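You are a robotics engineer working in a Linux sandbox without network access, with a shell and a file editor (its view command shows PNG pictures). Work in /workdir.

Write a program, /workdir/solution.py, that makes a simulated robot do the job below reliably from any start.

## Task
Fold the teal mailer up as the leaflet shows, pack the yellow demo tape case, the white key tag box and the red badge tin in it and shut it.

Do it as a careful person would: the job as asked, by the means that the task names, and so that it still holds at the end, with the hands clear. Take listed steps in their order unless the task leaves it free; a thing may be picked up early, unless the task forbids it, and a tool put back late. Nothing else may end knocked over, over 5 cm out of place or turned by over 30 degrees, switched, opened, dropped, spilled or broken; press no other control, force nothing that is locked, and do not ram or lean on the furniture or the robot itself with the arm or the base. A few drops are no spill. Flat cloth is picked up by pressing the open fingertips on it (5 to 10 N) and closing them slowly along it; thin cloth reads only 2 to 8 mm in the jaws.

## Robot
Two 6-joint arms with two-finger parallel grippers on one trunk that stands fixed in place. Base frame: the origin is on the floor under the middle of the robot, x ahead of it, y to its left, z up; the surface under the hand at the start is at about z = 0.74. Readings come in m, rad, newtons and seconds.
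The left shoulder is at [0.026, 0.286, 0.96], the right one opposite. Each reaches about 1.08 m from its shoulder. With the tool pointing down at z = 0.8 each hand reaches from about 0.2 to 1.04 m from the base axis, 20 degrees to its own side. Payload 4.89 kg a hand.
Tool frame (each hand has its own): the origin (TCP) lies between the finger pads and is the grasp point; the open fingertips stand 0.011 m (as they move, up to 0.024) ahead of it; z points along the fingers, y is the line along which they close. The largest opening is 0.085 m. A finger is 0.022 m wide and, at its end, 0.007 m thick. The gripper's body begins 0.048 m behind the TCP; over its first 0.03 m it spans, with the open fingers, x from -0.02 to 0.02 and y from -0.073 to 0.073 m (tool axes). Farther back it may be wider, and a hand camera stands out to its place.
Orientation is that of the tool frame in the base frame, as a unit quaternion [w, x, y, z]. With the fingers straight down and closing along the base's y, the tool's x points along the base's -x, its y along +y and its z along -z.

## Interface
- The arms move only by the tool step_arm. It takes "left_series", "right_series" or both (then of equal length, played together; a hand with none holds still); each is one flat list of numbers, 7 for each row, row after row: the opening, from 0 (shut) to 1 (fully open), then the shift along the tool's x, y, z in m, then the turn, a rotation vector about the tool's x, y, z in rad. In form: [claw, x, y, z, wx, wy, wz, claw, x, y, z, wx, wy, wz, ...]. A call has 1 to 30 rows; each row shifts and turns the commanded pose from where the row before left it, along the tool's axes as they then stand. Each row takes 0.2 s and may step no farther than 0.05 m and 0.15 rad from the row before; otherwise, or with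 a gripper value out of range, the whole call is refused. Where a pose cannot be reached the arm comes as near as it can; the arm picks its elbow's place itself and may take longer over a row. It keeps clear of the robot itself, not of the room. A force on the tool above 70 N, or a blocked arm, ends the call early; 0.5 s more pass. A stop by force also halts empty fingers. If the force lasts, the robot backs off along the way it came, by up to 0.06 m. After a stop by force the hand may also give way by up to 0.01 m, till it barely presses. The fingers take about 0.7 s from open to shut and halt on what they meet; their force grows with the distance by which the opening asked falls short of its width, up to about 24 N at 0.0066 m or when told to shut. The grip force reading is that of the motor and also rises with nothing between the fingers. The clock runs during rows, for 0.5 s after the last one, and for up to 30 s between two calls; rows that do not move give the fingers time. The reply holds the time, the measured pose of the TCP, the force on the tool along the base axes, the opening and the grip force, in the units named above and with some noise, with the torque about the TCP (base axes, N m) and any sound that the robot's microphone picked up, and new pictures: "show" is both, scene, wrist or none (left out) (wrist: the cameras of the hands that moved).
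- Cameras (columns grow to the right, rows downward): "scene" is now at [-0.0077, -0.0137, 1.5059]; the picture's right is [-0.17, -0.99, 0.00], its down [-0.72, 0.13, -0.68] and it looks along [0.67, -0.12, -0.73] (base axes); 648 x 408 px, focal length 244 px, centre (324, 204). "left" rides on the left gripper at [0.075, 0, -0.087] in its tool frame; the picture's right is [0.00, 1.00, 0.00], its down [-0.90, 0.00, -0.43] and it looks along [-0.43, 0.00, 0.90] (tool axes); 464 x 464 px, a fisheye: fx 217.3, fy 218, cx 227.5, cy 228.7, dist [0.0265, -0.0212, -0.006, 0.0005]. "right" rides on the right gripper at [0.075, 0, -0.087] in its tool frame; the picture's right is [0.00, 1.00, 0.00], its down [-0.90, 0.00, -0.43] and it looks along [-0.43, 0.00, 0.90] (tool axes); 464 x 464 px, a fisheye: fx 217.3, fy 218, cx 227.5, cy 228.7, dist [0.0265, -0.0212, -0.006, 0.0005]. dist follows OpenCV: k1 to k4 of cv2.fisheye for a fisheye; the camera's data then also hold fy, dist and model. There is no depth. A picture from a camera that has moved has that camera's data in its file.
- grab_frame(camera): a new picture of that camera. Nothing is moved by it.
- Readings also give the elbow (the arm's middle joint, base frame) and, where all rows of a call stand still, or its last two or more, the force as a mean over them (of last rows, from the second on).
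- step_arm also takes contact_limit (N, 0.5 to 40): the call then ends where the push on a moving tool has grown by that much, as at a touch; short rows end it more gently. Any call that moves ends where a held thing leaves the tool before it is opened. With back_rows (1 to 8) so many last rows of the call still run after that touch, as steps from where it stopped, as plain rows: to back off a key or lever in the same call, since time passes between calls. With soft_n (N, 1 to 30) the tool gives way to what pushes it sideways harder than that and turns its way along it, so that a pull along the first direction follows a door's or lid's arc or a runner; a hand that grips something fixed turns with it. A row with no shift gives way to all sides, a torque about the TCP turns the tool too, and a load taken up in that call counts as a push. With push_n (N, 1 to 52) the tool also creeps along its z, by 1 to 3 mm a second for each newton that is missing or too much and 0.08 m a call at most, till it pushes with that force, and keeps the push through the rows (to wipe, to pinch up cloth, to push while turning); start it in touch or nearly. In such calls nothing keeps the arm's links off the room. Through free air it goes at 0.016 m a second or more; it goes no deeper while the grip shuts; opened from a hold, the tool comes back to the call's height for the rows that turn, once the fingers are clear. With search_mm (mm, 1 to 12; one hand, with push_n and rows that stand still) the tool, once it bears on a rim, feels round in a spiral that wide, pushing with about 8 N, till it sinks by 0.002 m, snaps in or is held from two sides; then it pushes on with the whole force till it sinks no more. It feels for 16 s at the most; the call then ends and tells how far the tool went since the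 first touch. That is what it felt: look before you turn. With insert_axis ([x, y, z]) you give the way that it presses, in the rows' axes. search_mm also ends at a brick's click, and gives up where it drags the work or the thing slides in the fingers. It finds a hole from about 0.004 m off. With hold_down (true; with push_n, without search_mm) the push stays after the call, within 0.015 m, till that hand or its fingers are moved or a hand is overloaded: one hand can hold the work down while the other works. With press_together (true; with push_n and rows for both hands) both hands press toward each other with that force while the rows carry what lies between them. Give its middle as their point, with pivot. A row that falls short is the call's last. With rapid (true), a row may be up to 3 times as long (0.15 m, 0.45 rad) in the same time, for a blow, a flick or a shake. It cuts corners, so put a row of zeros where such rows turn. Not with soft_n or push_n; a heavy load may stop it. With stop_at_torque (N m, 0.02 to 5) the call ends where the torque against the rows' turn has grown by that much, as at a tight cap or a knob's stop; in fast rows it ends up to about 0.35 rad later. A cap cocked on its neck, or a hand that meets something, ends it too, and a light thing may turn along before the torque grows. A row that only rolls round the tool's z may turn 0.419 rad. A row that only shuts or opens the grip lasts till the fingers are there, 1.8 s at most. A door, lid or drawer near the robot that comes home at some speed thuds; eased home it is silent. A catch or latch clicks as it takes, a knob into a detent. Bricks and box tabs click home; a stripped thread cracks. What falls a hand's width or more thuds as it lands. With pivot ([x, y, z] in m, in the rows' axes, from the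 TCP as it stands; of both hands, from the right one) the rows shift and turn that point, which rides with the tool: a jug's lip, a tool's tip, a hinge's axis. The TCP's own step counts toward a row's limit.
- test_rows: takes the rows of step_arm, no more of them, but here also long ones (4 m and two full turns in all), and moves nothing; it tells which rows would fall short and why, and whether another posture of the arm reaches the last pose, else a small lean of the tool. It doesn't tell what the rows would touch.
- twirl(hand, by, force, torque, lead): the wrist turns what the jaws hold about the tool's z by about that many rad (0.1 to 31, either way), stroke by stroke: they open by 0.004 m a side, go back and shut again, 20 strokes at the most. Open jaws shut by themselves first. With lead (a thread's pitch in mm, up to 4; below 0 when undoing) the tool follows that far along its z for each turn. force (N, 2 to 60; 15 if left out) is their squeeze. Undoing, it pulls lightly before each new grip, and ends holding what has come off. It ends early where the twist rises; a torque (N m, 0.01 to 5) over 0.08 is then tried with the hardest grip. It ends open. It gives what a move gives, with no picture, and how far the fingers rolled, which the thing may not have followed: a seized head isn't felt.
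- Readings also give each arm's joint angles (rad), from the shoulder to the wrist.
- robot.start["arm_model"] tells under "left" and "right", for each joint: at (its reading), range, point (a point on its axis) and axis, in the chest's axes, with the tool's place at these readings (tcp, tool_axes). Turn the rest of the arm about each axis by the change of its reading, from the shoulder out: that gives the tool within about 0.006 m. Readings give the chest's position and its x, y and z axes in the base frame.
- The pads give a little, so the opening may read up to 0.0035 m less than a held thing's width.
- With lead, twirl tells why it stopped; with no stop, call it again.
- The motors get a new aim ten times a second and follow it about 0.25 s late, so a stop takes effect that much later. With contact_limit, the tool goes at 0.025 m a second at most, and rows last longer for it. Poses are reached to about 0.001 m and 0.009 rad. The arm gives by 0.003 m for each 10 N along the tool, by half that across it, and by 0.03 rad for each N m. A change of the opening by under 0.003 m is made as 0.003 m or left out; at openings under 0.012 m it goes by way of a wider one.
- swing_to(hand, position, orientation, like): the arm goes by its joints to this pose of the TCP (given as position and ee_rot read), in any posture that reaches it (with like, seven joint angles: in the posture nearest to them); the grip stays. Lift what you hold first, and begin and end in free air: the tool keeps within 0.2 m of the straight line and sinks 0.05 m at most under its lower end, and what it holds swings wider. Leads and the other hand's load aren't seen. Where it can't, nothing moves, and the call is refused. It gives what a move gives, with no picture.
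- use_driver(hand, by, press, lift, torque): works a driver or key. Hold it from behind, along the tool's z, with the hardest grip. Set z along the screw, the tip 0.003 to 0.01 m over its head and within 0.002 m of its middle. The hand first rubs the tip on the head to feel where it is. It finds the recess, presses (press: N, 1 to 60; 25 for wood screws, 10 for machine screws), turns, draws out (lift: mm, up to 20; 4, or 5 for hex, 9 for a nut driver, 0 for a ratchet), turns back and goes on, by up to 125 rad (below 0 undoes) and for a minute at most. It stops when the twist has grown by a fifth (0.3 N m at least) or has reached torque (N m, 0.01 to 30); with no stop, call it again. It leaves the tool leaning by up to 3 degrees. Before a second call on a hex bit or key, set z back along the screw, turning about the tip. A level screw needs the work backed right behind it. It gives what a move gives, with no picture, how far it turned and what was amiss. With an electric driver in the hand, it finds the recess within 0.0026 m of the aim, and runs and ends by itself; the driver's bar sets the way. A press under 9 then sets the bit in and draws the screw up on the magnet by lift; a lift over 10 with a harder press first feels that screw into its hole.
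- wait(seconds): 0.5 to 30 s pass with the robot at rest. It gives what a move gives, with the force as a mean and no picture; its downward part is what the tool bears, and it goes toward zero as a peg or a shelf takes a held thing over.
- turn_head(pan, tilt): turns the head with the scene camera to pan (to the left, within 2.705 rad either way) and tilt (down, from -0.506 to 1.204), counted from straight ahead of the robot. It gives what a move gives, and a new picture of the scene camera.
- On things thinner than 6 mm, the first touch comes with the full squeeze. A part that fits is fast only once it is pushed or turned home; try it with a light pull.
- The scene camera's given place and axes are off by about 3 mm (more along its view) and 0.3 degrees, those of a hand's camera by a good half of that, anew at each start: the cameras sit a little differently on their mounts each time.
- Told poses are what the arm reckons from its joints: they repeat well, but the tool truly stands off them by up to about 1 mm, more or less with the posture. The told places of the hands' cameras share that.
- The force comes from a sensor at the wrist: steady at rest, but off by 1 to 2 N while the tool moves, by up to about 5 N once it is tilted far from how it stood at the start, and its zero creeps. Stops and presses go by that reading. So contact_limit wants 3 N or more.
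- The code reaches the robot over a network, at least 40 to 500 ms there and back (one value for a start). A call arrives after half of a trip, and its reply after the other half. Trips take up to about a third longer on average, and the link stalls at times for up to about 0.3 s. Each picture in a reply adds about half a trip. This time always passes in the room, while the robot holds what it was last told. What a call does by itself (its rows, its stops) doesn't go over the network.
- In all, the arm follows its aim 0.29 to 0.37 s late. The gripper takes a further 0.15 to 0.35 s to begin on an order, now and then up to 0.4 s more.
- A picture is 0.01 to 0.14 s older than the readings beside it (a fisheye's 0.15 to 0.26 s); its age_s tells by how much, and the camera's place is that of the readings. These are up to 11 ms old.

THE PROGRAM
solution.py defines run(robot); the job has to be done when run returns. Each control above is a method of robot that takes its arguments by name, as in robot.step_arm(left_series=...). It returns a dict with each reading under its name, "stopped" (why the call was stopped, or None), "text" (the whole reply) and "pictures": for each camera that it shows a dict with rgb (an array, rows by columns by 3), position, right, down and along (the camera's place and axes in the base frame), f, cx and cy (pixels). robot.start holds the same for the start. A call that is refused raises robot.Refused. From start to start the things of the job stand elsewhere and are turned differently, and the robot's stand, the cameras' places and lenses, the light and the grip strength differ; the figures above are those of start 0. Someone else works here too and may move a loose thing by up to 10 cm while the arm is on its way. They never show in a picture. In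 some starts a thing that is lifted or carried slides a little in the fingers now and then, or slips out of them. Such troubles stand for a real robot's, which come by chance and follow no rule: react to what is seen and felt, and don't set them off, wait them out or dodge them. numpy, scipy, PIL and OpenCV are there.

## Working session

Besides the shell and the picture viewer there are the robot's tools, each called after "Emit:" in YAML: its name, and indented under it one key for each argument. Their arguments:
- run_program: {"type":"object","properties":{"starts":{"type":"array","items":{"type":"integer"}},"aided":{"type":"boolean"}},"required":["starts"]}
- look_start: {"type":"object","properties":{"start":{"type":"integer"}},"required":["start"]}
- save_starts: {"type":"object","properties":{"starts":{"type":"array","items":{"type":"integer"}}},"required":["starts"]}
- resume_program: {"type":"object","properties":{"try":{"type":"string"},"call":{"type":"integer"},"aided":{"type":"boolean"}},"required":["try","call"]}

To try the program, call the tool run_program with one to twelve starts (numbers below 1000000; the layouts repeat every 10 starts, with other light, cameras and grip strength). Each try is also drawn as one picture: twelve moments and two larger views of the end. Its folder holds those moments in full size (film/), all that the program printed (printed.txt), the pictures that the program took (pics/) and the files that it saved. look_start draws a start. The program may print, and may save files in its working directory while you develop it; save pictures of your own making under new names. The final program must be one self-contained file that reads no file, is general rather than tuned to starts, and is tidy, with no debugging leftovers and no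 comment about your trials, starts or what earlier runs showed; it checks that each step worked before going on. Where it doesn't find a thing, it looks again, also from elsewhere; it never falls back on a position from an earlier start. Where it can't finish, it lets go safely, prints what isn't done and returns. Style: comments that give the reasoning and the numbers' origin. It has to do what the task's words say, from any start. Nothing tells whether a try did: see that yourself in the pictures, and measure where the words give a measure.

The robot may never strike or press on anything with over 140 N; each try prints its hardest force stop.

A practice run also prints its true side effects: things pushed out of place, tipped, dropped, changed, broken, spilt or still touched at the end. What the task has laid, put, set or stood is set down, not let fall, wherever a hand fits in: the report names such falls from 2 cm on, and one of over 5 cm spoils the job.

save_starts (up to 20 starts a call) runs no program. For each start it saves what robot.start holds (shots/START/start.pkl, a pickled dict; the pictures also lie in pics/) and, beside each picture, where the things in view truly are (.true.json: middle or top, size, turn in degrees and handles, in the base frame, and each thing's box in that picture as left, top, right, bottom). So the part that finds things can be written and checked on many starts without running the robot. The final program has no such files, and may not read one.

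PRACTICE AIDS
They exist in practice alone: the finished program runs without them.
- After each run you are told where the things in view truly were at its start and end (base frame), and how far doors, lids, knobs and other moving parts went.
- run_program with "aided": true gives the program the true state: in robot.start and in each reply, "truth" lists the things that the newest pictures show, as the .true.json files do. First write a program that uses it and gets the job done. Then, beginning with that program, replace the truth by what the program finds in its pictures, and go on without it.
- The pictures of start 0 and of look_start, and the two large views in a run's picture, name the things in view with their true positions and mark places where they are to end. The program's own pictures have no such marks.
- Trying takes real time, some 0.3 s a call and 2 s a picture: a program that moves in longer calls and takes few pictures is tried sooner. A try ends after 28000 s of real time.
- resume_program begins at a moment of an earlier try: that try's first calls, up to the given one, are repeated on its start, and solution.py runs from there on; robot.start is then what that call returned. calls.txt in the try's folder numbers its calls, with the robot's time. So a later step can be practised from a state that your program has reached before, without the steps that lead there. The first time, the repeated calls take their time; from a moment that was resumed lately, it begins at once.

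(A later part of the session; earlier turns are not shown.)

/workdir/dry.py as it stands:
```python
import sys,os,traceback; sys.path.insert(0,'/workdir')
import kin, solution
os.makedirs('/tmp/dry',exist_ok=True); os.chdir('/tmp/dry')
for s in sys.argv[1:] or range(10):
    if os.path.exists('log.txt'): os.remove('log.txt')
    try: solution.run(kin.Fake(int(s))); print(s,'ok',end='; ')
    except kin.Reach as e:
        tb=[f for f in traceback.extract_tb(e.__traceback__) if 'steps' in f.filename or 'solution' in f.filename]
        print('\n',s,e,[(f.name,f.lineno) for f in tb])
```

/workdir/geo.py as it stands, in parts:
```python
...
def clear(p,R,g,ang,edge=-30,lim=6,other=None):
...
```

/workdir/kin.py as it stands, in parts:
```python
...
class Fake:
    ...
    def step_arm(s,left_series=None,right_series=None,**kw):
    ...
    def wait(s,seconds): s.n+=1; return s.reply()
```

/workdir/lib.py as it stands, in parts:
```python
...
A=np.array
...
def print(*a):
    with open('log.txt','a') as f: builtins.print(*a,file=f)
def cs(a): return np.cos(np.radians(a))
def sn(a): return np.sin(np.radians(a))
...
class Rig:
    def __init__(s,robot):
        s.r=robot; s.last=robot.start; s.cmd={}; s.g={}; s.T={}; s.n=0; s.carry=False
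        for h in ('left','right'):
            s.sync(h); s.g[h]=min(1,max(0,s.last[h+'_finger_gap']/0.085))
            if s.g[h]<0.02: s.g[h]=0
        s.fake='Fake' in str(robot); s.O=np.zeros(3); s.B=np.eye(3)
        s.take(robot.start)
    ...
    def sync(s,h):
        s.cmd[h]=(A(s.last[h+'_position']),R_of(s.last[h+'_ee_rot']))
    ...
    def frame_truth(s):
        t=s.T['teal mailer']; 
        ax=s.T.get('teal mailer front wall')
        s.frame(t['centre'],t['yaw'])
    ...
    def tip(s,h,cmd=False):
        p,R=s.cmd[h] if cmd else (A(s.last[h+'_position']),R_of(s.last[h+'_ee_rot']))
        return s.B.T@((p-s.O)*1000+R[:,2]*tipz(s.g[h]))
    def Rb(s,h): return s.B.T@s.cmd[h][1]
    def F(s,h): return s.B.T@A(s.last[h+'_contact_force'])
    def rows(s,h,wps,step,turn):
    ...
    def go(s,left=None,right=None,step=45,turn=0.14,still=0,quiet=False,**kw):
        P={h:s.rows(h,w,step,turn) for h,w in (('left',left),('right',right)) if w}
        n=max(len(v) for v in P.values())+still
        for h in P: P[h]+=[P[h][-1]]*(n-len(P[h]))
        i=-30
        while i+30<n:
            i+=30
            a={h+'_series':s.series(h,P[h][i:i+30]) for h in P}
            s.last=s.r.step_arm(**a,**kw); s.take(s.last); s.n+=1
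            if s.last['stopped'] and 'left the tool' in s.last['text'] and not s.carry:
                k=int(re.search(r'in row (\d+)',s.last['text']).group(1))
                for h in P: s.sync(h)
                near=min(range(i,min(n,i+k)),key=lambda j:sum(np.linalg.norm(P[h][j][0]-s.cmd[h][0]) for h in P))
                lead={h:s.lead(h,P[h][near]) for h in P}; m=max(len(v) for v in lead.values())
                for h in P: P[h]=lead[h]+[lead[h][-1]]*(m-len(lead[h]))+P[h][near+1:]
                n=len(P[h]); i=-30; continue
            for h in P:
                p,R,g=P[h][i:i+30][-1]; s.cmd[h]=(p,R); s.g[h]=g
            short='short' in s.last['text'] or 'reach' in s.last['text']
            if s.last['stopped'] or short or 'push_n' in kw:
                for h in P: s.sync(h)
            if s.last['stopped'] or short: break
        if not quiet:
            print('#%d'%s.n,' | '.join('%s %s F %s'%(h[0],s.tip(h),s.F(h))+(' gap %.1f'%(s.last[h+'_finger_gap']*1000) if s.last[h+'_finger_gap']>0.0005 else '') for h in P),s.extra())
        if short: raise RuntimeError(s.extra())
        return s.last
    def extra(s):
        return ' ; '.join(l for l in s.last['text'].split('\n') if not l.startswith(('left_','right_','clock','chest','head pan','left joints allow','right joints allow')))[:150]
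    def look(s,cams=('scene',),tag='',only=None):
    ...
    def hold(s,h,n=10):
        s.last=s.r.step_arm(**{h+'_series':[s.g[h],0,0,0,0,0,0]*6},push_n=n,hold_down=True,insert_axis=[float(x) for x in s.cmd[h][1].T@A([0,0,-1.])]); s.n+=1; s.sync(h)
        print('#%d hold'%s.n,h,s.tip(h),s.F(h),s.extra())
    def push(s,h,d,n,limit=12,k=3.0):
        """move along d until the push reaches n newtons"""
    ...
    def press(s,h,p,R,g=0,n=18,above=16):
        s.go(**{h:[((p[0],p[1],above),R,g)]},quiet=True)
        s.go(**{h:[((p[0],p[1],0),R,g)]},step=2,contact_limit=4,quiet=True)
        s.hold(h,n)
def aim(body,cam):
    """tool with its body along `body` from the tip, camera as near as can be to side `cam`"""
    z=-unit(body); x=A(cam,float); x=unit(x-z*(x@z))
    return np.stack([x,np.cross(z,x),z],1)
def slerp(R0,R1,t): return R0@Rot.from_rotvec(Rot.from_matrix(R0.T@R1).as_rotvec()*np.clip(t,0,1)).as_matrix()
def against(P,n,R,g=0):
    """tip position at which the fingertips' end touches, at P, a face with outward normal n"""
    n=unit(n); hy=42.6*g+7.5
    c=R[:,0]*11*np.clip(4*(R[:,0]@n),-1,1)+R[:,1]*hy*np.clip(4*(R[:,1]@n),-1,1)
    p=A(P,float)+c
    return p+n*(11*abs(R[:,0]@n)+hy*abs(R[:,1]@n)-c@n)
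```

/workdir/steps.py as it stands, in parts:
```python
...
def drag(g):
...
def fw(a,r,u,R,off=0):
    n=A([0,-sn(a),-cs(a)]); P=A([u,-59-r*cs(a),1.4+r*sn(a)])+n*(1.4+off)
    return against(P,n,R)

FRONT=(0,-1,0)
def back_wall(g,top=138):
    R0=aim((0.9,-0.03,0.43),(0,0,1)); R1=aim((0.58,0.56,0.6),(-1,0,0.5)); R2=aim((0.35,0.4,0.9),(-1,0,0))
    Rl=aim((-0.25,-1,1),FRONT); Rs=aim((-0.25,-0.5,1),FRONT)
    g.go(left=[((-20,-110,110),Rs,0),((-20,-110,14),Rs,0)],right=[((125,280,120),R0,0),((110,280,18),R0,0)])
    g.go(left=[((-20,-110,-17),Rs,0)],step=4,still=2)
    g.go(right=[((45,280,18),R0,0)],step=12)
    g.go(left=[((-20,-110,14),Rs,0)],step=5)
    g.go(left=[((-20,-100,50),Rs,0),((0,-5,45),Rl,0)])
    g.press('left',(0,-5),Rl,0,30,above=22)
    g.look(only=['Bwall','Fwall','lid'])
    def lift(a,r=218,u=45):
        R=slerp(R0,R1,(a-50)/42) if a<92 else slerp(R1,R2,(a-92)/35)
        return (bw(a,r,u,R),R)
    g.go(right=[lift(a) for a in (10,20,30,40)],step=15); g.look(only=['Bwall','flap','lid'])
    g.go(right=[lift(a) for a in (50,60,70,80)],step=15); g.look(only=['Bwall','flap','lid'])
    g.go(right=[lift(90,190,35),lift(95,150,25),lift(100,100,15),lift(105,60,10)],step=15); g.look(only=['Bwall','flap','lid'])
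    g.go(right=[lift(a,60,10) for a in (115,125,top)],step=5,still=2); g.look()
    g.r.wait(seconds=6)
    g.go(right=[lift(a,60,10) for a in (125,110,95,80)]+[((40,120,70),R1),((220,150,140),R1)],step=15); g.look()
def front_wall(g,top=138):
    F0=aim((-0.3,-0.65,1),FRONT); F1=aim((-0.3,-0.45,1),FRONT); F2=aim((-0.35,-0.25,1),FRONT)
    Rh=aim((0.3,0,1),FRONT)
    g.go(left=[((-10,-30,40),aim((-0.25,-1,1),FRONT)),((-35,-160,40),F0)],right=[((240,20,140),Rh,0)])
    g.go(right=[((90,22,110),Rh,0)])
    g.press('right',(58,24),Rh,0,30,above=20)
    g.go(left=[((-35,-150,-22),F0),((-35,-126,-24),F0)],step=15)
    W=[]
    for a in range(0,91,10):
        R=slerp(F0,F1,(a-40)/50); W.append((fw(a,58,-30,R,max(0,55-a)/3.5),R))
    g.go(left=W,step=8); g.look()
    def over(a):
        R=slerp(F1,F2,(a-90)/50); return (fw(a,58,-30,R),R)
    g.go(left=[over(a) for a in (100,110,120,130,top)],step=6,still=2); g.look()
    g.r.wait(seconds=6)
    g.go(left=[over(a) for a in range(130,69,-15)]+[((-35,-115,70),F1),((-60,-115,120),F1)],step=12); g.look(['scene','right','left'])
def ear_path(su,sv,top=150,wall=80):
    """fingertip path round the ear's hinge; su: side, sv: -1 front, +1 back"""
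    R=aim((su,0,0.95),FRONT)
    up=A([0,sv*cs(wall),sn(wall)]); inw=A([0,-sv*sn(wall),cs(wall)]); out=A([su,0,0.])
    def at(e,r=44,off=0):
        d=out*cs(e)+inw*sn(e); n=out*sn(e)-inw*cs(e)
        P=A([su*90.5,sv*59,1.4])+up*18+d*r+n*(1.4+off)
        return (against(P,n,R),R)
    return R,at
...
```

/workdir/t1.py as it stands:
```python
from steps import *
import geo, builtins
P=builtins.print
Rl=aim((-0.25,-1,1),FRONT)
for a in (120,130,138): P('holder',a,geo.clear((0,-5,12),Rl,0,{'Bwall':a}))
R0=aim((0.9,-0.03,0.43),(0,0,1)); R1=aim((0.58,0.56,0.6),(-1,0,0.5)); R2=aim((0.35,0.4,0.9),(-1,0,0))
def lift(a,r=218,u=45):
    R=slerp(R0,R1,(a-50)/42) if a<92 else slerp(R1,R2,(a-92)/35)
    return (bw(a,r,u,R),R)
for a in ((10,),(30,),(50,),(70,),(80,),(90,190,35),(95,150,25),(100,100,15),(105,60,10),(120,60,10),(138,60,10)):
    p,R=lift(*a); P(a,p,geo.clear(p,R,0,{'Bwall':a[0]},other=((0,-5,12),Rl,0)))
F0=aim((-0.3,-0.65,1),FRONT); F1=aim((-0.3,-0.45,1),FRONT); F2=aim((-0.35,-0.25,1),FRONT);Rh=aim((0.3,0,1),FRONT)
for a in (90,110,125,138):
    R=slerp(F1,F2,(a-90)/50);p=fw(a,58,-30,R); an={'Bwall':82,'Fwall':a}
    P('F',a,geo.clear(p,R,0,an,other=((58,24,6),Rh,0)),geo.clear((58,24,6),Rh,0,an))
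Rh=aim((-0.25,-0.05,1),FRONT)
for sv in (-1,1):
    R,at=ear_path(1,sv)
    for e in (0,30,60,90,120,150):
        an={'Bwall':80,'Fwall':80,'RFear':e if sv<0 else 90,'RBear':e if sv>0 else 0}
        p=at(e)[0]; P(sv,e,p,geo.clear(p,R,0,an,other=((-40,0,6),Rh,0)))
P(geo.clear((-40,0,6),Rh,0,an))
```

```bash
cd /workdir && python - <<'E'
for f in ('steps.py','t1.py'):
    s=open(f).read()
    s=s.replace("R=slerp(R0,R1,(a-50)/42) if a<92 else slerp(R1,R2,(a-92)/35)","R=slerp(R0,R2,(a-70)/45)")
    s=s.replace("R2=aim((0.35,0.4,0.9),(-1,0,0))","R2=aim((0.45,0.35,0.82),(-1,0,0))")
    s=s.replace("(50,60,70,80)]","(50,60,70,80,90,100)]").replace("[lift(90,190,35),lift(95,150,25),lift(100,100,15),lift(105,60,10)]","[lift(108,218,40),lift(114,190,30),lift(116,130,20),lift(118,60,10)]")
    s=s.replace("for a in (115,125,top)","for a in (125,top)").replace("(125,110,95,80)]+[((40,120,70),R1),((220,150,140),R1)]","(125,115)]+[((25,90,62),R2),((60,140,70),R2),((220,130,140),R2)]")
    s=s.replace("(80,),(90,190,35),(95,150,25),(100,100,15),(105,60,10),(120,60,10)","(80,),(90,),(100,),(108,218,40),(114,190,30),(116,130,20),(118,60,10)")
    open(f,'w').write(s)
E
python t1.py | sed -n 4,15p && python dry.py
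```

```text
(10,) [ 49.9 279.   27.6] ['pad/flap -1', 'foll/flap -1']
(30,) [ 50.  255.8  99.3] ['pad/flap -1', 'foll/flap -1', 'spring/flap 5']
(50,) [ 50.  207.5 157.6] ['pad/flap -1', 'foll/flap -1', 'spring/flap 4']
(70,) [ 50.  142.2 195.8] ['pad/flap -1', 'foll/flap -1', 'spring/flap 4']
(80,) [ 46.8 106.  212.5] ['pad/flap -1', 'foll/flap -1', 'spring/flap 0']
(90,) [ 41.3  69.1 222. ] ['pad/flap -0', 'foll/flap -1', 'spring/flap 4']
(100,) [ 36.4  31.4 221.1] ['pad/flap 0', 'foll/flap 1']
(108, 218, 40) [ 30.6   1.9 212.3] ['pad/flap 0', 'foll/flap 5']
(114, 190, 30) [ 20.2  -8.1 177.4] ['pad/lid 3', 'pad/flap -0']
(116, 130, 20) [ 10.2  12.1 120.5] ['pad/lid -0']
(118, 60, 10) [ 0.2 40.9 56.6] ['pad/Bwall 0']
(138, 60, 10) [ 0.2 24.2 44.2] ['pad/Bwall -0', 'HANDS 25']
0 ok; 1 ok; 2 ok; 3 ok; 4 ok; 5 ok; 6 ok; 7 ok; 8 ok; 9 ok; 
```

Emit:
run_program:
  starts: [2]
  aided: true

```text
start 2: the program ran to its end; ended at 203 s after 136 calls; force stops 0; side effects: tape mailer is still touched; picture: runs/016_start2/film.png
truly, at the start (base frame, m): teal mailer middle [0.652, -0.195, 0.741], turned -114.0 degrees; yellow demo tape case middle [0.74, 0.125, 0.783], turned -90.0 degrees; teal mailer inside top [0.655, -0.197, 0.743], turned -114.0 degrees; white key tag box middle [0.556, 0.08, 0.757], turned 178.0 degrees; red badge tin middle [0.66, 0.125, 0.758], turned -90.0 degrees; teal mailer right back ear middle [0.689, -0.34, 0.741], turned to 0.0 degrees (shut 90.0, open 0.0); teal mailer right outer wall middle [0.599, -0.313, 0.741], turned to -0.0 degrees (shut 90.0, open 0.0); teal mailer right wall top middle [0.583, -0.348, 0.741], turned to 0.0 degrees (shut 90.0, open 0.0); teal mailer right inner wall middle [0.567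, -0.383, 0.741], turned to 0.0 degrees (shut 90.0, open 0.0); teal mailer back wall middle [0.738, -0.234, 0.741], turned to -0.0 degrees (shut 90.0, open 0.0); teal mailer right lid wing middle [0.778, -0.371, 0.741], turned to 0.0 degrees (shut 90.0, open 0.0); teal mailer right front ear middle [0.519, -0.263, 0.741], turned to -0.0 degrees (shut 90.0, open 0.0); order board middle [0.65, 0.125, 0.744], turned -90.0 degrees; teal mailer lid middle [0.823, -0.272, 0.741], turned to -0.0 degrees (shut 90.0, open 0.0); teal mailer front wall middle [0.566, -0.157, 0.741], turned to 0.0 degrees (shut 90.0, open 0.0); teal mailer left back ear middle [0.784, -0.127, 0.741], turned to 0.0 degrees (shut 90.0, open 0.0)
truly, at the end (base frame, m): teal mailer middle [0.491, -0.253, 0.741], turned -100.0 degrees; yellow demo tape case middle [0.74, 0.125, 0.783], turned -90.0 degrees; teal mailer inside top [0.495, -0.253, 0.743], turned -100.0 degrees; white key tag box middle [0.556, 0.08, 0.757], turned 178.0 degrees; red badge tin middle [0.66, 0.125, 0.758], turned -90.0 degrees; teal mailer front wall middle [0.428, -0.242, 0.776], turned to 82.5 degrees (shut 90.0, open 0.0); teal mailer right front ear middle [0.439, -0.335, 0.779], turned to 89.2 degrees (shut 90.0, open 0.0); teal mailer back wall middle [0.567, -0.266, 0.772], turned to 59.9 degrees (shut 90.0, open 0.0); teal mailer right back ear middle [0.528, -0.352, 0.784], turned to 85.4 degrees (shut 90.0, open 0.0); teal mailer right outer wall middle [0.469, -0.38, 0.742], turned to 0.2 degrees (shut 90.0, open 0.0); teal mailer left front ear middle [0.467, -0.141, 0.778], turned to 51.7 degrees (shut 90.0, open 0.0); teal mailer left inner wall middle [0.526, -0.05, 0.742], turned to 0.3 degrees (shut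 90.0, open 0.0); teal mailer left outer wall middle [0.513, -0.126, 0.742], turned to 0.0 degrees (shut 90.0, open 0.0); teal mailer left back ear middle [0.586, -0.151, 0.771], turned to -0.0 degrees (shut 90.0, open 0.0); teal mailer left wall top middle [0.519, -0.087, 0.742], turned to -0.1 degrees (shut 90.0, open 0.0); teal mailer right wall top middle [0.463, -0.418, 0.742], turned to 0.3 degrees (shut 90.0, open 0.0)
truly, parts that move: teal mailer right back ear turns from 90 (shut) to 0 (open) degrees: 0 at the start, 0 to 145.8 on the way, 85.4 at the end; teal mailer right outer wall turns from 90 (shut) to 0 (open) degrees: -0 at the start, -0 to 1 on the way, 0.2 at the end; teal mailer right wall top turns from 90 (shut) to 0 (open) degrees: 0 at the start, 0 to 0.4 on the way, 0.3 at the end; teal mailer right inner wall turns from 90 (shut) to 0 (open) degrees: 0 at the start, 0 to 0 on the way, -0 at the end; teal mailer back wall turns from 90 (shut) to 0 (open) degrees: -0 at the start, -1.2 to 132.5 on the way, 59.9 at the end; teal mailer right lid wing turns from 90 (shut) to 0 (open) degrees: 0 at the start, 0 to 0.3 on the way, 0.3 at the end; teal mailer right front ear turns from 90 (shut) to 0 (open) degrees: -0 at the start, -25.9 to 152.1 on the way, 89.2 at the end; teal mailer lid turns from 90 (shut) to 0 (open) degrees: -0 at the start, -7.7 to 11.2 on the way, -0.5 at the end
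```

```bash
cd /workdir && cat $(ls -d runs/* | tail -1)/log.txt
```

```text
#1 l [-160.8   78.6  110.1] F [-0.5  0.6  0. ] | r [162.4  79.  110.5] F [0.4 0.5 0.3] 
table 0.21736035720035574 -0.31668382371688963
#7 l [ -78.1 -143.8    0.9] F [-0.8  0.6 -0.1] | r [203.6 -19.6   0.2] F [-0.5  1.  -0.1] 
#8 l [-158.3   77.2  110.7] F [-0.5  0.3  0.3] | r [159.5  76.1 109.7] F [ 0.   0.8 -0.2] 
   #9  box [-3.  0.  2.] yaw -90.0 tilt 0
#10 l [ -19.8 -109.2   14.6] F [-0.5  1.6  0.4] | r [110.  279.1  17.8] F [ 1.9 -0.7  1. ] 
#11 l [ -19.3 -108.9  -16.3] F [0.2 1.2 1.2] 
#12 r [ 45.1 279.3  17.8] F [ 1.9 -1.   0.5] 
#13 l [ -19.5 -108.1   15.1] F [-0.1  1.4  0.4] 
#14 l [ 0.7 -3.9 46.3] F [-0.1  1.9  1.1] 
#17 hold left [ 0.9 -3.2 10. ] [-4.6  0.3 29.9] 
   #18  Bwall 7, Fwall -2, lid 5, box [-2. -4.  1.] yaw -89.0 tilt 0
#19 r [ 49.5 233.3 130.1] F [ 1.4 -0.2 -1.2] 
   #20  Bwall 34, lid 11, flap 2, box [-2. -4.  1.] yaw -89.0 tilt 0
#21 r [ 36.6  30.1 221. ] F [ 0.3 -0.4  0.5] 
   #22  Bwall 95, lid 8, flap 2, box [-2. -2.  1.] yaw -88.0 tilt 0
#23 r [ 0.2 40.2 56.8] F [-0.4  0.5  2.7] 
   #24  Bwall 115, lid 1, box [-2. -2.  1.] yaw -88.0 tilt 0
#25 r [ 0.6 25.4 46. ] F [-0.8  4.8  5.4] 
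   #26  Bwall 132, Fwall -2, lid -8, box [-2. -3.  1.] yaw -88.0 tilt 0
#27 r [219.6 128.5 140. ] F [ 0.2 -0.9  1.2] 
   #28  Bwall 73, Fwall -2, box [-2. -3.  1.] yaw -88.0 tilt 0
#29 l [ -35.3 -160.2   29. ] F [ 0.1  1.4 -0.3] | r [240.2  19.4 139.9] F [ 0.5 -0.1  0. ] 
#30 r [ 89.5  20.7 109.1] F [ 0.3  0.4 -0.9] 
#33 hold right [57.7 23.   2.8] [-0.2 -6.2 31.8] 
#34 l [ -36.5 -130.   -36. ] F [-1.1 -4.6 -0.2] 
#35 l [-29.7 -71.5  42.9] F [-0.4 -2.7  0. ] 
   #36  Bwall 72, Fwall 99, box [-5. -8.  1.] yaw -89.0 tilt 0
#37 l [-23.1 -30.8  31.3] F [-5.2 -8.2  8.2] 
   #38  Bwall 72, Fwall 145, LFear -23, Lout 1, RFear -23, box [-6. -6.  1.] yaw -90.0 tilt 0
#39 l [ -59.5 -113.3  108.3] F [ 0.   0.8 -0.3] 
   #42  Bwall 72, Fwall 86, LFear -11, Lout 1, RFear -11, box [-5. -5.  1.] yaw -90.0 tilt 0
#43 r [219.1  -9.8 120.3] F [0.3 0.2 0.5] 
#44 l [-44.7   0.5  31.4] F [ 0.3 -0.6  0. ] 
#47 hold left [-39.9  -0.3   2.4] [-5.6 -5.3 28.4] 
#48 r [137.  -89.2   3.7] F [ 1.2 -0.7  0.3] 
#49 r [134.9 -53.2   6.8] F [ 2.  -1.7  0.2] 
   #52  Fwall 86, RFear 16, box [-5. -1.  1.] yaw -87.0 tilt 0
#53 r [119.5 -36.9   9.8] F [ 2.3 -1.4  0.1] 
   #54  Fwall 85, RFear 46, box [-5. -1.  1.] yaw -87.0 tilt 0
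#55 r [ 97.5 -19.1  10.6] F [ 2.4 -0.8  1.2] 
   #56  Fwall 85, RFear 81, box [-5. -1.  1.] yaw -87.0 tilt 0
#57 r [ 74.3 -13.3   9.7] F [ 2.9 -0.1  0.7] 
   #58  Fwall 84, RFear 116, box [-5. -1.  1.] yaw -87.0 tilt 0
#59 r [ 57.8 -28.6   7.1] F [1.8 0.7 1.4] 
   #62  Fwall 83, RFear 152, box [-5. -1.  1.] yaw -87.0 tilt 0
#63 r [149.  -15.6  39.9] F [ 0.7 -1.4  0.2] 
   #66  Bwall 71, Fwall 83, LFear -11, RFear 90, box [-5. -1.  1.] yaw -87.0 tilt 0
#67 r [136.5  88.2   3.4] F [ 1.3 -0.   0.9] 
#68 r [134.2  52.1   6.6] F [ 1.5  0.7 -0.2] 
   #71  Bwall 71, RBear 16, box [-5. -7.  1.] yaw -91.0 tilt 0
#72 r [119.1  35.7   9.9] F [ 2.6  0.1 -0.2] 
   #73  Bwall 71, RBear 45, box [-5. -7.  1.] yaw -91.0 tilt 0
#74 r [96.5 17.9 10.5] F [2.5 0.6 1.2] 
   #75  Bwall 71, RBear 81, box [-5. -7.  1.] yaw -91.0 tilt 0
#76 r [74.6 11.8 10.1] F [ 2.1 -0.3  0.5] 
   #77  Bwall 67, RBear 112, box [-5. -7.  1.] yaw -91.0 tilt 0
#78 r [57.4 26.9  6.6] F [ 2. -2.  0.] 
   #81  Bwall 52, RBear 146, box [-5. -7.  1.] yaw -91.0 tilt 0
#82 r [148.5  14.   40.1] F [ 1.1 -0.9  0.3] 
   #85  Bwall 53, Fwall 83, LFear -11, RBear 86, RFear 89, box [-4. -6.  1.] yaw -91.0 tilt 0
#86 r [213.   -0.8 100.6] F [ 1.3 -0.5 -0.2] 
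#87 l [-219.   -10.8  116.5] F [ 0.5 -0.   0.2] 
#88 r [44.  -0.6 34.5] F [-0.  -0.6  0.7] 
#91 hold right [39.2 -0.2  2.8] [ 0.5 -5.  31.8] 
#92 l [-136.6  -90.4    0.2] F [ 0.8 -0.9  1. ] 
#93 l [-138.4  -54.9    2.6] F [-13.5  -5.8   0.2] 
   #96  Fwall 82, LFear 2, box [-2.  2.  2.] yaw -96.0 tilt 0
#97 l [-127.4  -38.1    6.2] F [-28.4  -4.7  -1.4] 
   #98  Fwall 81, LFear 3, box [11.  8.  3.] yaw -100.0 tilt 1
#99 l [-98.4 -18.9  10.6] F [-6.4  1.   3.8] 
   #100  Fwall 74, LFear 21, box [34. 13.  1.] yaw -104.0 tilt 0
#101 l [-74.9 -13.8   7.4] F [-2.2  0.5  1.4] 
   #102  Fwall 82, LFear 67, box [34. 13.  1.] yaw -104.0 tilt 0
#103 l [-64.6 -27.    6.6] F [-21.9   4.    4.6] 
   #106  Fwall 82, LFear 81, box [38. 10.  1.] yaw -100.0 tilt 0
#107 l [-149.4  -16.5   36.6] F [ 2.  -0.5  0.3] 
   #110  Bwall 60, Fwall 85, LFear 46, RBear 85, RFear 89, box [38. 10.  1.] yaw -100.0 tilt 0
#111 l [-138.8   89.1    6.1] F [-6.9 -0.6 13.2] 
#112 l [-134.4   53.2    6.1] F [-0.4  1.2  4.2] 
   #115  Bwall 60, LBear -0, box [37. 11.  1.] yaw -100.0 tilt 0
#116 l [-117.4   35.3    6.4] F [ 0.7 -0.3  0.4] 
   #117  Bwall 60, LBear -0, box [37. 11.  1.] yaw -100.0 tilt 0
#118 l [-96.4  17.7   8. ] F [ 1.  -0.  -0.3] 
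   #119  Bwall 60, LBear -0, box [37. 11.  1.] yaw -100.0 tilt 0
#120 l [-73.8  11.4   7.3] F [ 0.2 -0.6 -0.2] 
   #121  Bwall 60, LBear -0, box [37. 11.  1.] yaw -100.0 tilt 0
#122 l [-58.1  26.4   6.1] F [-1.6 -3.3  4.5] 
   #125  Bwall 60, LBear -0, box [37. 11.  1.] yaw -100.0 tilt 0
#126 l [-148.5   13.9   37. ] F [ 1.9 -0.7 -0.2] 
   #129  Bwall 60, Fwall 82, LFear 52, RBear 85, RFear 89, box [37. 11.  1.] yaw -100.0 tilt 0
#130 l [-213.3   -0.3   97.6] F [ 1.3 -0.1  0.2] 
```

```bash
cd /workdir && sed -n 40,48p runs/016_start2/calls.txt | cut -c1-150; python - <<'E'
s=open('lib.py').read()
s=s.replace("""        P={h:s.rows(h,w,step,turn) for h,w in (('left',left),('right',right)) if w}
""","""        for h,w in (('left',left),('right',right)):
            if w and s.held.get(h): s.release(h)
        P={h:s.rows(h,w,step,turn) for h,w in (('left',left),('right',right)) if w}
""")
s=s.replace("s.n=0; s.carry=False","s.n=0; s.carry=False; s.held={}")
s=s.replace("""        print('#%d hold'%s.n,h,s.tip(h),s.F(h),s.extra())
""","""        print('#%d hold'%s.n,h,s.tip(h),s.F(h),s.extra()); s.held[h]=True
    def release(s,h):
        s.held[h]=False
        for _ in range(3):
            up=s.cmd[h][1].T@A([0,0,0.011]); z=s.tip(h)[2]
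            s.last=s.r.step_arm(**{h+'_series':[s.g[h],*map(float,up),0,0,0]*2+[s.g[h],0,0,0,0,0,0]}); s.n+=1; s.sync(h)
            if not s.last['stopped'] and s.F(h)[2]<4: break
        print('#%d release'%s.n,h,s.tip(h),s.F(h),s.extra())
""")
s=s.replace("""        if not quiet:
            print('#%d'%s.n,' | '""","""        for h in P:
            off=np.linalg.norm(s.tip(h)-s.tip(h,1))
            if off>2.5 and np.linalg.norm(s.F(h))<5: print('   drift',h,s.tip(h)-s.tip(h,1))
        if not quiet:
            print('#%d'%s.n,' | '""")
open('lib.py','w').write(s)
E
cat > solution.py <<'E'
import sys; sys.path.insert(0,'/workdir')
from steps import *
def run(robot):
    g=Rig(robot); g.look(['scene','right']); g.frame_truth()
    R=aim((-0.25,0,1),FRONT); Ro=aim((-0.25,-0.3,1),FRONT)
    def inner(a):
        n=A([0,sn(a),cs(a)]); return (against(A([-30,-59-60*cs(a),1.4+60*sn(a)])+n*1.4,n,R),R)
    def outer(a): return (fw(a,60,-30,Ro),Ro)
    def lk(t): g.look(['right'],only=['Fwall'],tag=t)
    def goin(): g.go(left=[((-30,-100,100),R),((-30,-30,100),R),inner(105)],quiet=True)
    def goout(a): g.go(left=[((-30,-30,100),R),((-30,-120,100),Ro),outer(a)],quiet=True)
    goin(); lk('start')
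    for a in (80,72,64):
        g.go(left=[inner(90),inner(a)],step=5,still=3); lk('out %d'%a)
        g.go(left=[inner(a+10),inner(105)],step=5,still=3,quiet=True); lk('free')
    robot.wait(seconds=10); lk('free later')
    goout(55)
    for a in (85,95,110):
        g.go(left=[outer(a-15),outer(a)],step=5,still=3); lk('in %d'%a)
        g.go(left=[outer(a-15),outer(a-30),outer(55)],step=5,still=3,quiet=True); lk('free')
    goin()
    for a in (64,):
        g.go(left=[inner(90),inner(a)],step=5,still=3); robot.wait(seconds=10); lk('out long %d'%a)
        g.go(left=[inner(a+10),inner(105)],step=5,still=3,quiet=True); lk('free')
    goout(55)
    for a in (92,):
        g.go(left=[outer(a-15),outer(a)],step=5,still=3); robot.wait(seconds=10); lk('in long %d'%a)
        g.go(left=[outer(a-15),outer(a-30),outer(55)],step=5,still=3,quiet=True); lk('free')
E
```

```text
40 90.8 s wait
41 95.1 s step_arm
42 95.2 s grab_frame
43 95.3 s grab_frame
44 95.4 s grab_frame
45 97.6 s step_arm
46 99.3 s step_arm
47 100.2 s step_arm
48 101.5 s step_arm
```

Emit:
resume_program:
  try: "016_start2"
  call: 44
  aided: true

```text
start 2: the program ran to its end; ended at 190 s after 43 calls; force stops 0; side effects: tape mailer is still touched; picture: runs/017_start2/film.png
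truly, at the start (base frame, m): teal mailer middle [0.652, -0.195, 0.741], turned -114.0 degrees; yellow demo tape case middle [0.74, 0.125, 0.783], turned -90.0 degrees; teal mailer inside top [0.655, -0.197, 0.743], turned -114.0 degrees; white key tag box middle [0.556, 0.08, 0.757], turned 178.0 degrees; red badge tin middle [0.66, 0.125, 0.758], turned -90.0 degrees; teal mailer right back ear middle [0.689, -0.34, 0.741], turned to 0.0 degrees (shut 90.0, open 0.0); teal mailer right outer wall middle [0.599, -0.313, 0.741], turned to -0.0 degrees (shut 90.0, open 0.0); teal mailer right wall top middle [0.583, -0.348, 0.741], turned to 0.0 degrees (shut 90.0, open 0.0); teal mailer right inner wall middle [0.567, -0.383, 0.741], turned to 0.0 degrees (shut 90.0, open 0.0); teal mailer back wall middle [0.738, -0.234, 0.741], turned to -0.0 degrees (shut 90.0, open 0.0); teal mailer right lid wing middle [0.778, -0.371, 0.741], turned to 0.0 degrees (shut 90.0, open 0.0); teal mailer right front ear middle [0.519, -0.263, 0.741], turned to -0.0 degrees (shut 90.0, open 0.0); order board middle [0.65, 0.125, 0.744], turned -90.0 degrees; teal mailer lid middle [0.823, -0.272, 0.741], turned to -0.0 degrees (shut 90.0, open 0.0); teal mailer front wall middle [0.566, -0.157, 0.741], turned to 0.0 degrees (shut 90.0, open 0.0); teal mailer left back ear middle [0.784, -0.127, 0.741], turned to 0.0 degrees (shut 90.0, open 0.0)
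truly, at the end (base frame, m): teal mailer middle [0.475, -0.21, 0.741], turned -90.0 degrees; yellow demo tape case middle [0.74, 0.125, 0.783], turned -90.0 degrees; teal mailer inside top [0.479, -0.21, 0.743], turned -90.0 degrees; white key tag box middle [0.556, 0.08, 0.757], turned 178.0 degrees; red badge tin middle [0.66, 0.125, 0.758], turned -90.0 degrees; teal mailer right back ear middle [0.544, -0.327, 0.774], turned to 0.0 degrees (shut 90.0, open 0.0); teal mailer front wall middle [0.413, -0.21, 0.777], turned to 85.7 degrees (shut 90.0, open 0.0); teal mailer right outer wall middle [0.474, -0.339, 0.742], turned to 0.1 degrees (shut 90.0, open 0.0); teal mailer back wall middle [0.545, -0.211, 0.775], turned to 71.8 degrees (shut 90.0, open 0.0); teal mailer left front ear middle [0.409, -0.094, 0.775], turned to -11.3 degrees (shut 90.0, open 0.0); teal mailer right wall top middle [0.474, -0.378, 0.742], turned to -0.0 degrees (shut 90.0, open 0.0); teal mailer right front ear middle [0.407, -0.326, 0.775], turned to -11.3 degrees (shut 90.0, open 0.0); teal mailer right lid wing middle [0.573, -0.32, 0.864], turned to 0.2 degrees (shut 90.0, open 0.0); teal mailer lid middle [0.574, -0.211, 0.864], turned to 0.2 degrees (shut 90.0, open 0.0); teal mailer right inner wall middle [0.473, -0.416, 0.742], turned to -0.0 degrees (shut 90.0, open 0.0); teal mailer left outer wall middle [0.476, -0.081, 0.742], turned to 0.5 degrees (shut 90.0, open 0.0)
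truly, parts that move: teal mailer right back ear turns from 90 (shut) to 0 (open) degrees: 0 at the start, 0 to 0 on the way, 0 at the end; teal mailer right outer wall turns from 90 (shut) to 0 (open) degrees: -0 at the start, -0 to 0.1 on the way, 0.1 at the end; teal mailer right wall top turns from 90 (shut) to 0 (open) degrees: 0 at the start, 0 to 0 on the way, -0 at the end; teal mailer right inner wall turns from 90 (shut) to 0 (open) degrees: 0 at the start, 0 to 0 on the way, -0 at the end; teal mailer back wall turns from 90 (shut) to 0 (open) degrees: -0 at the start, -1.2 to 132.5 on the way, 71.8 at the end; teal mailer right lid wing turns from 90 (shut) to 0 (open) degrees: 0 at the start, 0 to 0.3 on the way, 0.2 at the end; teal mailer right front ear turns from 90 (shut) to 0 (open) degrees: -0 at the start, -25.9 to -0 on the way, -11.3 at the end; teal mailer lid turns from 90 (shut) to 0 (open) degrees: -0 at the start, -7.7 to 11.2 on the way, 0.2 at the end
```

```bash
cd /workdir && cat $(ls -d runs/* | tail -1)/log.txt | sed 's/, box.*//'
```

```text
   #2  Bwall 72, Fwall 86, LFear -11, Lout 1, RFear -11
   #4 start Fwall 86
#5 l [-28.5 -57.   61.1] F [-0.3 -0.2  0.1] 
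   #6 out 80 Fwall 80
   #8 free Fwall 80
#9 l [-27.4 -65.6  59.3] F [-0.1 -0.3 -0.1] 
   #10 out 72 Fwall 72
   #12 free Fwall 72
#13 l [-26.5 -73.2  56.6] F [0.3 0.1 0.5] 
   #14 out 64 Fwall 64
   #16 free Fwall 68
   #17 free later Fwall 68
#19 l [-29.4 -76.3  57.6] F [-0.1  0.3 -0.2] 
   #20 in 85 Fwall 85
   #22 free Fwall 85
#23 l [-28.8 -66.1  59. ] F [-0.4 -0.5 -1. ] 
   #24 in 95 Fwall 94
   #26 free Fwall 86
#27 l [-26.3 -51.   56.6] F [-0.4 -1.1 -0.2] 
   #28 in 110 Fwall 109
   #30 free Fwall 86
#32 l [-25.8 -71.9  56.3] F [-0.1  0.3  0.5] 
   #33 out long 64 Fwall 65
   #35 free Fwall 68
#37 l [-28.4 -68.7  57.4] F [-0.3 -0.3 -0.1] 
   #38 in long 92 Fwall 92
   #40 free Fwall 86
```

```bash
cd /workdir
python - <<'E'
s=open('/workdir/steps.py').read()
s=s[:s.index('def ear_path')]
s=s.replace("def back_wall(g,top=138)","def back_wall(g,top=143)").replace("Rl=aim((-0.25,-1,1),FRONT)","Rl=aim((-0.25,-1.15,1),FRONT)")
s=s.replace("g.press('left',(0,-5),Rl,0,30,above=22)","g.press('left',(0,-9),Rl,0,35,above=22)")
s=s.replace("[((-10,-30,40),aim((-0.25,-1,1),FRONT)),((-35,-160,40),F0)]","[((-35,-160,40),F0)]").replace("def front_wall(g,top=138)","def front_wall(g,top=141)")
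s+='''
def SU(h): return 1 if h=='right' else -1
def ear_path(su,sv,wall):
    """fingertip path round the ear's hinge; su: side, sv: -1 front, +1 back"""
    R=aim((su,0,0.95),FRONT)
    up=A([0,sv*cs(wall),sn(wall)]); inw=A([0,-sv*sn(wall),cs(wall)]); out=A([su,0,0.])
    def at(e,r=44,off=0):
        d=out*cs(e)+inw*sn(e); n=out*sn(e)-inw*cs(e)
        P=A([su*90.5,sv*59,1.4])+up*15+d*r+n*(1.4+off)
        return (against(P,n,R),R)
    return R,at
def ears(g,h,top=152):
    su=SU(h)
    for sv in (-1,1):
        R,at=ear_path(su,sv,90 if sv<0 else 74); p=at(-8,44,14)[0]
        g.go(**{h:[((su*215,0,110),R,0),((su*200,p[1],80),R),(p,R)]})
        nm=['RL'[h=='left']+'FB'[sv>0]+'ear','FB'[sv>0]+'wall']
        g.go(**{h:[at(e) for e in range(0,61,15)]},step=8); g.look([h,'scene'],only=nm)
        g.go(**{h:[at(e) for e in list(range(75,top-5,15))+[top]]},step=8); g.look([h,'scene'],only=nm)
        g.r.wait(seconds=6)
        g.go(**{h:[at(e) for e in range(top-15,70,-15)]+[((su*150,sv*15,50),R)]},step=12); g.look(['scene','left','right'])
    g.go(**{h:[((su*215,0,110),R,0)]})
def grip_front(g,h):
    su=SU(h); R=aim((su*0.3,0,1),(su,0,0))
    g.go(**{h:[((su*75,-62,130),R,0.5),((su*45,-62,85),R,0.5),((su*33,-60,46),R,0.5)]})
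    g.go(**{h:[((su*33,-59,46),R,0)]},still=4)
    g.look(['scene','left','right'])
    if not g.fake: g.frame_truth()
def leave(g,h):
    su=SU(h)
    if g.held.get(h): g.release(h)
    p=g.tip(h,1); R=g.Rb(h); op=0
    if abs(p[1]+59)<12: op=0.4; g.go(**{h:[(p+[0,0,1],R,op)]},still=3)
    g.go(**{h:[(p-R[:,2]*70,R,op),((su*220,-20,140),R,op)]})
def side_wall(g,h):
    su=SU(h)
    def tool(lean): return aim((su*sn(lean),0,cs(lean)),FRONT)
    def lift(a,r,v):
        R=tool(52-a*0.08); n=A([su*sn(a),0,-cs(a)])
        return (against(A([su*(93.3+r*cs(a)),v,1.4+r*sn(a)])+n*1.4,n,R),R,0)
    def finger(u,w,lean,gap):
        """inner finger's pad edge at (u,w)"""
        R=tool(lean); return (A([su*(u+gap/2*cs(lean)),0,w-gap/2*sn(lean)]),R,gap/85)
    R=tool(52)
    g.go(**{h:[((su*275,-55,60),R,0),((su*262,-55,-14),R),((su*226,-50,-14),R)]},step=25)
    g.go(**{h:[lift(a,133,-45+max(0,a-20)) for a in range(0,61,10)]},step=10); g.look(['scene','left','right'])
    g.go(**{h:[lift(a,133,0) for a in (70,80,90)]},step=10); g.look(['scene','left','right'])
    g.go(**{h:[finger(82,132,45,0),finger(68,125,42,0),finger(52,112,38,0)]},step=8); g.look(['scene','left','right'])
    g.go(**{h:[finger(52,112,38,x) for x in (15,30,45,60,68)]},step=8,still=2)
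    g.go(**{h:[finger(39,94,30,68),finger(34,74,20,68)]},step=6); g.look(['scene','left','right'])
    g.go(**{h:[finger(33,59,12,66),finger(37,45,5,60),finger(41,38,0,56)]},step=5,still=2); g.look(['scene','left','right'])
    g.go(**{h:[finger(97-x,38,0,x) for x in range(52,19,-4)]},still=2); g.look(['scene','left','right'])
    g.go(**{h:[finger(95-x,38,0,x) for x in (16,12)]+[finger(89.8,38,0,0)]},still=6); g.look(['scene','left','right'])
    print(g.last['text'])
    g.go(**{h:[finger(89.8-15,39,0,30)]},still=4); g.look(['scene','left','right'])
    g.go(**{h:[finger(89.8-15,110,0,30),((su*220,-20,140),tool(20))]})
def pull(g,h,dv):
    g.go(**{h:[(g.tip(h,1)+[0,dv,0],g.Rb(h))]},step=6,still=1)
    g.O=g.O+g.B@A([0,dv,0])/1000
    g.look(['scene','left','right'])
    if not g.fake: g.frame_truth()
'''
open('/workdir/steps.py','w').write(s)
E
cat > solution.py <<'E'
import sys; sys.path.insert(0,'/workdir')
from steps import *
def run(robot):
    g=Rig(robot)
    drag(g); back_wall(g); front_wall(g)
    leave(g,'right'); grip_front(g,'left'); ears(g,'right')
    leave(g,'left'); grip_front(g,'right'); ears(g,'left')
    pull(g,'right',-15); side_wall(g,'left')
E
python dry.py
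cat > t1.py <<'E'
from steps import *
import geo, builtins
P=builtins.print
Rl=aim((-0.25,-1.15,1),FRONT)
for a in (130,143): P('holder',a,geo.clear((0,-9,12),Rl,0,{'Bwall':a}))
su=1
Rh=aim((-0.3,0,1),(-1,0,0)); H=((-33,-59,46),Rh,0.03)
def tool(lean): return aim((su*sn(lean),0,cs(lean)),FRONT)
def lift(a,r,v):
    R=tool(52-a*0.08); n=A([su*sn(a),0,-cs(a)])
    return (against(A([su*(93.3+r*cs(a)),v,1.4+r*sn(a)])+n*1.4,n,R),R,0)
def finger(u,w,lean,gap):
    R=tool(lean); return (A([su*(u+gap/2*cs(lean)),0,w-gap/2*sn(lean)]),R,gap/85)
B={'Fwall':90,'Bwall':80,'RFear':90,'RBear':90,'LFear':90,'LBear':90}
for p in ((262,-55,-14),(226,-50,-14)): P(p,geo.clear(p,tool(52),0,B,edge=-15))
for a in range(0,91,15): P(a,geo.clear(*lift(a,133,min(0,-45+max(0,a-20))),dict(B,Rout=a),edge=-15))
for f,ps in (((82,132,45,0),10),((68,125,42,0),30),((52,112,38,0),50),((52,112,38,68),50),((39,94,30,68),70),((34,74,20,68),90),((33,59,12,66),105),((37,45,5,60),120),((41,38,0,56),128),((77,38,0,20),170),((84,38,0,11),180)):
    an=dict(B,Rout=90,Rtop=min(90,ps*0.8),Rin=ps-min(90,ps*0.8))
    P(f,ps,geo.clear(*finger(*f),an,edge=-15,other=H),[x for x in geo.clear(*H,an) if 'Fwall' not in x])
E
python t1.py
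```

```text
0 ok; 1 ok; 2 ok; 3 ok; 4 ok; 5 ok; 6 ok; 7 ok; 8 ok; 9 ok; holder 130 ['pad/base -1', 'pad/table 2']
holder 143 ['pad/base -1', 'pad/table 2', 'spring/lid 1', 'coup/lid 0', 'body/lid -1', 'body/flap -1', 'wrist/flap -1']
(262, -55, -14) []
(226, -50, -14) ['pad/Rin -1', 'foll/Rin -1']
0 ['pad/Rin -1', 'foll/Rin 5']
15 ['pad/Rin -1', 'foll/Rin 2']
30 ['pad/Rin -1', 'foll/Rin -1']
45 ['pad/Rin -0', 'foll/Rin -1']
60 ['pad/Rin -0', 'foll/Rin 1']
75 ['pad/Rin -0', 'foll/Rin 5']
90 ['pad/Rin 0']
(82, 132, 45, 0) 10 ['pad/Rin -1', 'foll/Rin 3'] []
(68, 125, 42, 0) 30 ['pad/Rin -0'] []
(52, 112, 38, 0) 50 ['pad/Rin 1'] []
(52, 112, 38, 68) 50 ['pad/Rin 1'] []
(39, 94, 30, 68) 70 ['pad/Rout 3', 'pad/Rin -1'] []
(34, 74, 20, 68) 90 ['pad/Rout 3', 'pad/Rin -1'] []
(33, 59, 12, 66) 105 ['pad/RFear 6', 'pad/RBear 6', 'pad/Rout 3', 'pad/Rin -1'] []
(37, 45, 5, 60) 120 ['pad/RFear 5', 'pad/RBear 5', 'pad/Rout 2', 'pad/Rin -0', 'HANDS 38'] []
(41, 38, 0, 56) 128 ['pad/RFear 5', 'pad/RBear 5', 'pad/Rout 2', 'pad/Rtop 4', 'pad/Rin -1', 'foll/Rout 5', 'HANDS 31'] []
(77, 38, 0, 20) 170 ['pad/RFear 5', 'pad/RBear 5', 'pad/Rout 3', 'pad/Rtop 4', 'pad/Rin 2', 'foll/Rout 5'] []
(84, 38, 0, 11) 180 ['pad/RFear 3', 'pad/RBear 3', 'pad/Rout 0', 'pad/Rtop 2', 'pad/Rin 1', 'foll/Rout 3', 'foll/Rtop 4', 'foll/Rin 4'] []
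```

```bash
cd /workdir && sed -i 's/((su\*262,-55,-14),R),((su\*226,-50,-14),R)/((su*262,-55,-24),R),((su*230,-52,-24),R)/' steps.py && python dry.py
```

```text
0 ok; 1 ok; 2 ok; 3 ok; 4 ok; 5 ok; 6 ok; 7 ok; 8 ok; 9 ok; 
```

Emit:
run_program:
  starts: [0]
  aided: true

```text
start 0: the program ran to its end; ended at 231 s after 148 calls; force stops 0; side effects: tape mailer front is still touched; picture: runs/018_start0/film.png
truly, at the start (base frame, m): teal mailer middle [0.67, -0.254, 0.741], turned -77.0 degrees; yellow demo tape case middle [0.84, 0.075, 0.783], turned -90.0 degrees; teal mailer inside top [0.674, -0.253, 0.743], turned -77.0 degrees; white key tag box middle [0.648, 0.111, 0.757], turned -27.0 degrees; red badge tin middle [0.76, 0.075, 0.758], turned -90.0 degrees; order board middle [0.75, 0.075, 0.744], turned -90.0 degrees; teal mailer right front ear middle [0.605, -0.388, 0.741], turned to -0.0 degrees (shut 90.0, open 0.0); teal mailer right outer wall middle [0.699, -0.38, 0.741], turned to -0.0 degrees (shut 90.0, open 0.0); teal mailer left inner wall middle [0.624, -0.053, 0.741], turned to 0.0 degrees (shut 90.0, open 0.0); teal mailer front wall middle [0.578, -0.275, 0.741], turned to 0.0 degrees (shut 90.0, open 0.0); teal mailer right wall top middle [0.707, -0.418, 0.741], turned to 0.0 degrees (shut 90.0, open 0.0); teal mailer right inner wall middle [0.716, -0.455, 0.741], turned to 0.0 degrees (shut 90.0, open 0.0); teal mailer right back ear middle [0.787, -0.347, 0.741], turned to 0.0 degrees (shut 90.0, open 0.0); teal mailer left wall top middle [0.633, -0.09, 0.741], turned to 0.0 degrees (shut 90.0, open 0.0); teal mailer back wall middle [0.762, -0.233, 0.741], turned to -0.0 degrees (shut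 90.0, open 0.0); yellow patch plug middle [0.862, 0.178, 0.754], turned -90.0 degrees
truly, at the end (base frame, m): teal mailer middle [0.566, -0.263, 0.742], turned -90.0 degrees; yellow demo tape case middle [0.84, 0.075, 0.783], turned -90.0 degrees; teal mailer inside top [0.57, -0.263, 0.743], turned -90.0 degrees; white key tag box middle [0.648, 0.111, 0.757], turned -27.0 degrees; red badge tin middle [0.76, 0.075, 0.758], turned -90.0 degrees; teal mailer front wall middle [0.507, -0.263, 0.777], turned to 89.6 degrees (shut 90.0, open 0.0); teal mailer right front ear middle [0.534, -0.354, 0.776], turned to 87.4 degrees (shut 90.0, open 0.0); teal mailer right back ear middle [0.613, -0.354, 0.783], turned to 86.3 degrees (shut 90.0, open 0.0); teal mailer right outer wall middle [0.566, -0.392, 0.742], turned to 0.4 degrees (shut 90.0, open 0.0); teal mailer left wall top middle [0.566, -0.124, 0.8], turned to 27.6 degrees (shut 90.0, open 0.0); teal mailer left front ear middle [0.533, -0.172, 0.776], turned to 87.5 degrees (shut 90.0, open 0.0); teal mailer back wall middle [0.637, -0.263, 0.775], turned to 69.5 degrees (shut 90.0, open 0.0); teal mailer left inner wall middle [0.566, -0.152, 0.824], turned to 65.1 degrees (shut 90.0, open 0.0); teal mailer right wall top middle [0.567, -0.431, 0.742], turned to 0.0 degrees (shut 90.0, open 0.0); teal mailer left back ear middle [0.612, -0.171, 0.783], turned to 85.4 degrees (shut 90.0, open 0.0); teal mailer left outer wall middle [0.565, -0.147, 0.77], turned to 50.9 degrees (shut 90.0, open 0.0)
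truly, parts that move: teal mailer right front ear turns from 90 (shut) to 0 (open) degrees: -0 at the start, -5.7 to 149.2 on the way, 87.4 at the end; teal mailer right outer wall turns from 90 (shut) to 0 (open) degrees: -0 at the start, -0 to 0.9 on the way, 0.4 at the end; teal mailer left inner wall turns from 90 (shut) to 0 (open) degrees: 0 at the start, 0 to 110.1 on the way, 65.1 at the end; teal mailer front wall turns from 90 (shut) to 0 (open) degrees: 0 at the start, -1.8 to 137.7 on the way, 89.6 at the end; teal mailer right wall top turns from 90 (shut) to 0 (open) degrees: 0 at the start, 0 to 0 on the way, 0 at the end; teal mailer right inner wall turns from 90 (shut) to 0 (open) degrees: 0 at the start, 0 to 0 on the way, -0 at the end; teal mailer right back ear turns from 90 (shut) to 0 (open) degrees: 0 at the start, -3.8 to 147.8 on the way, 86.3 at the end; teal mailer left wall top turns from 90 (shut) to 0 (open) degrees: 0 at the start, 0 to 58 on the way, 27.6 at the end
```

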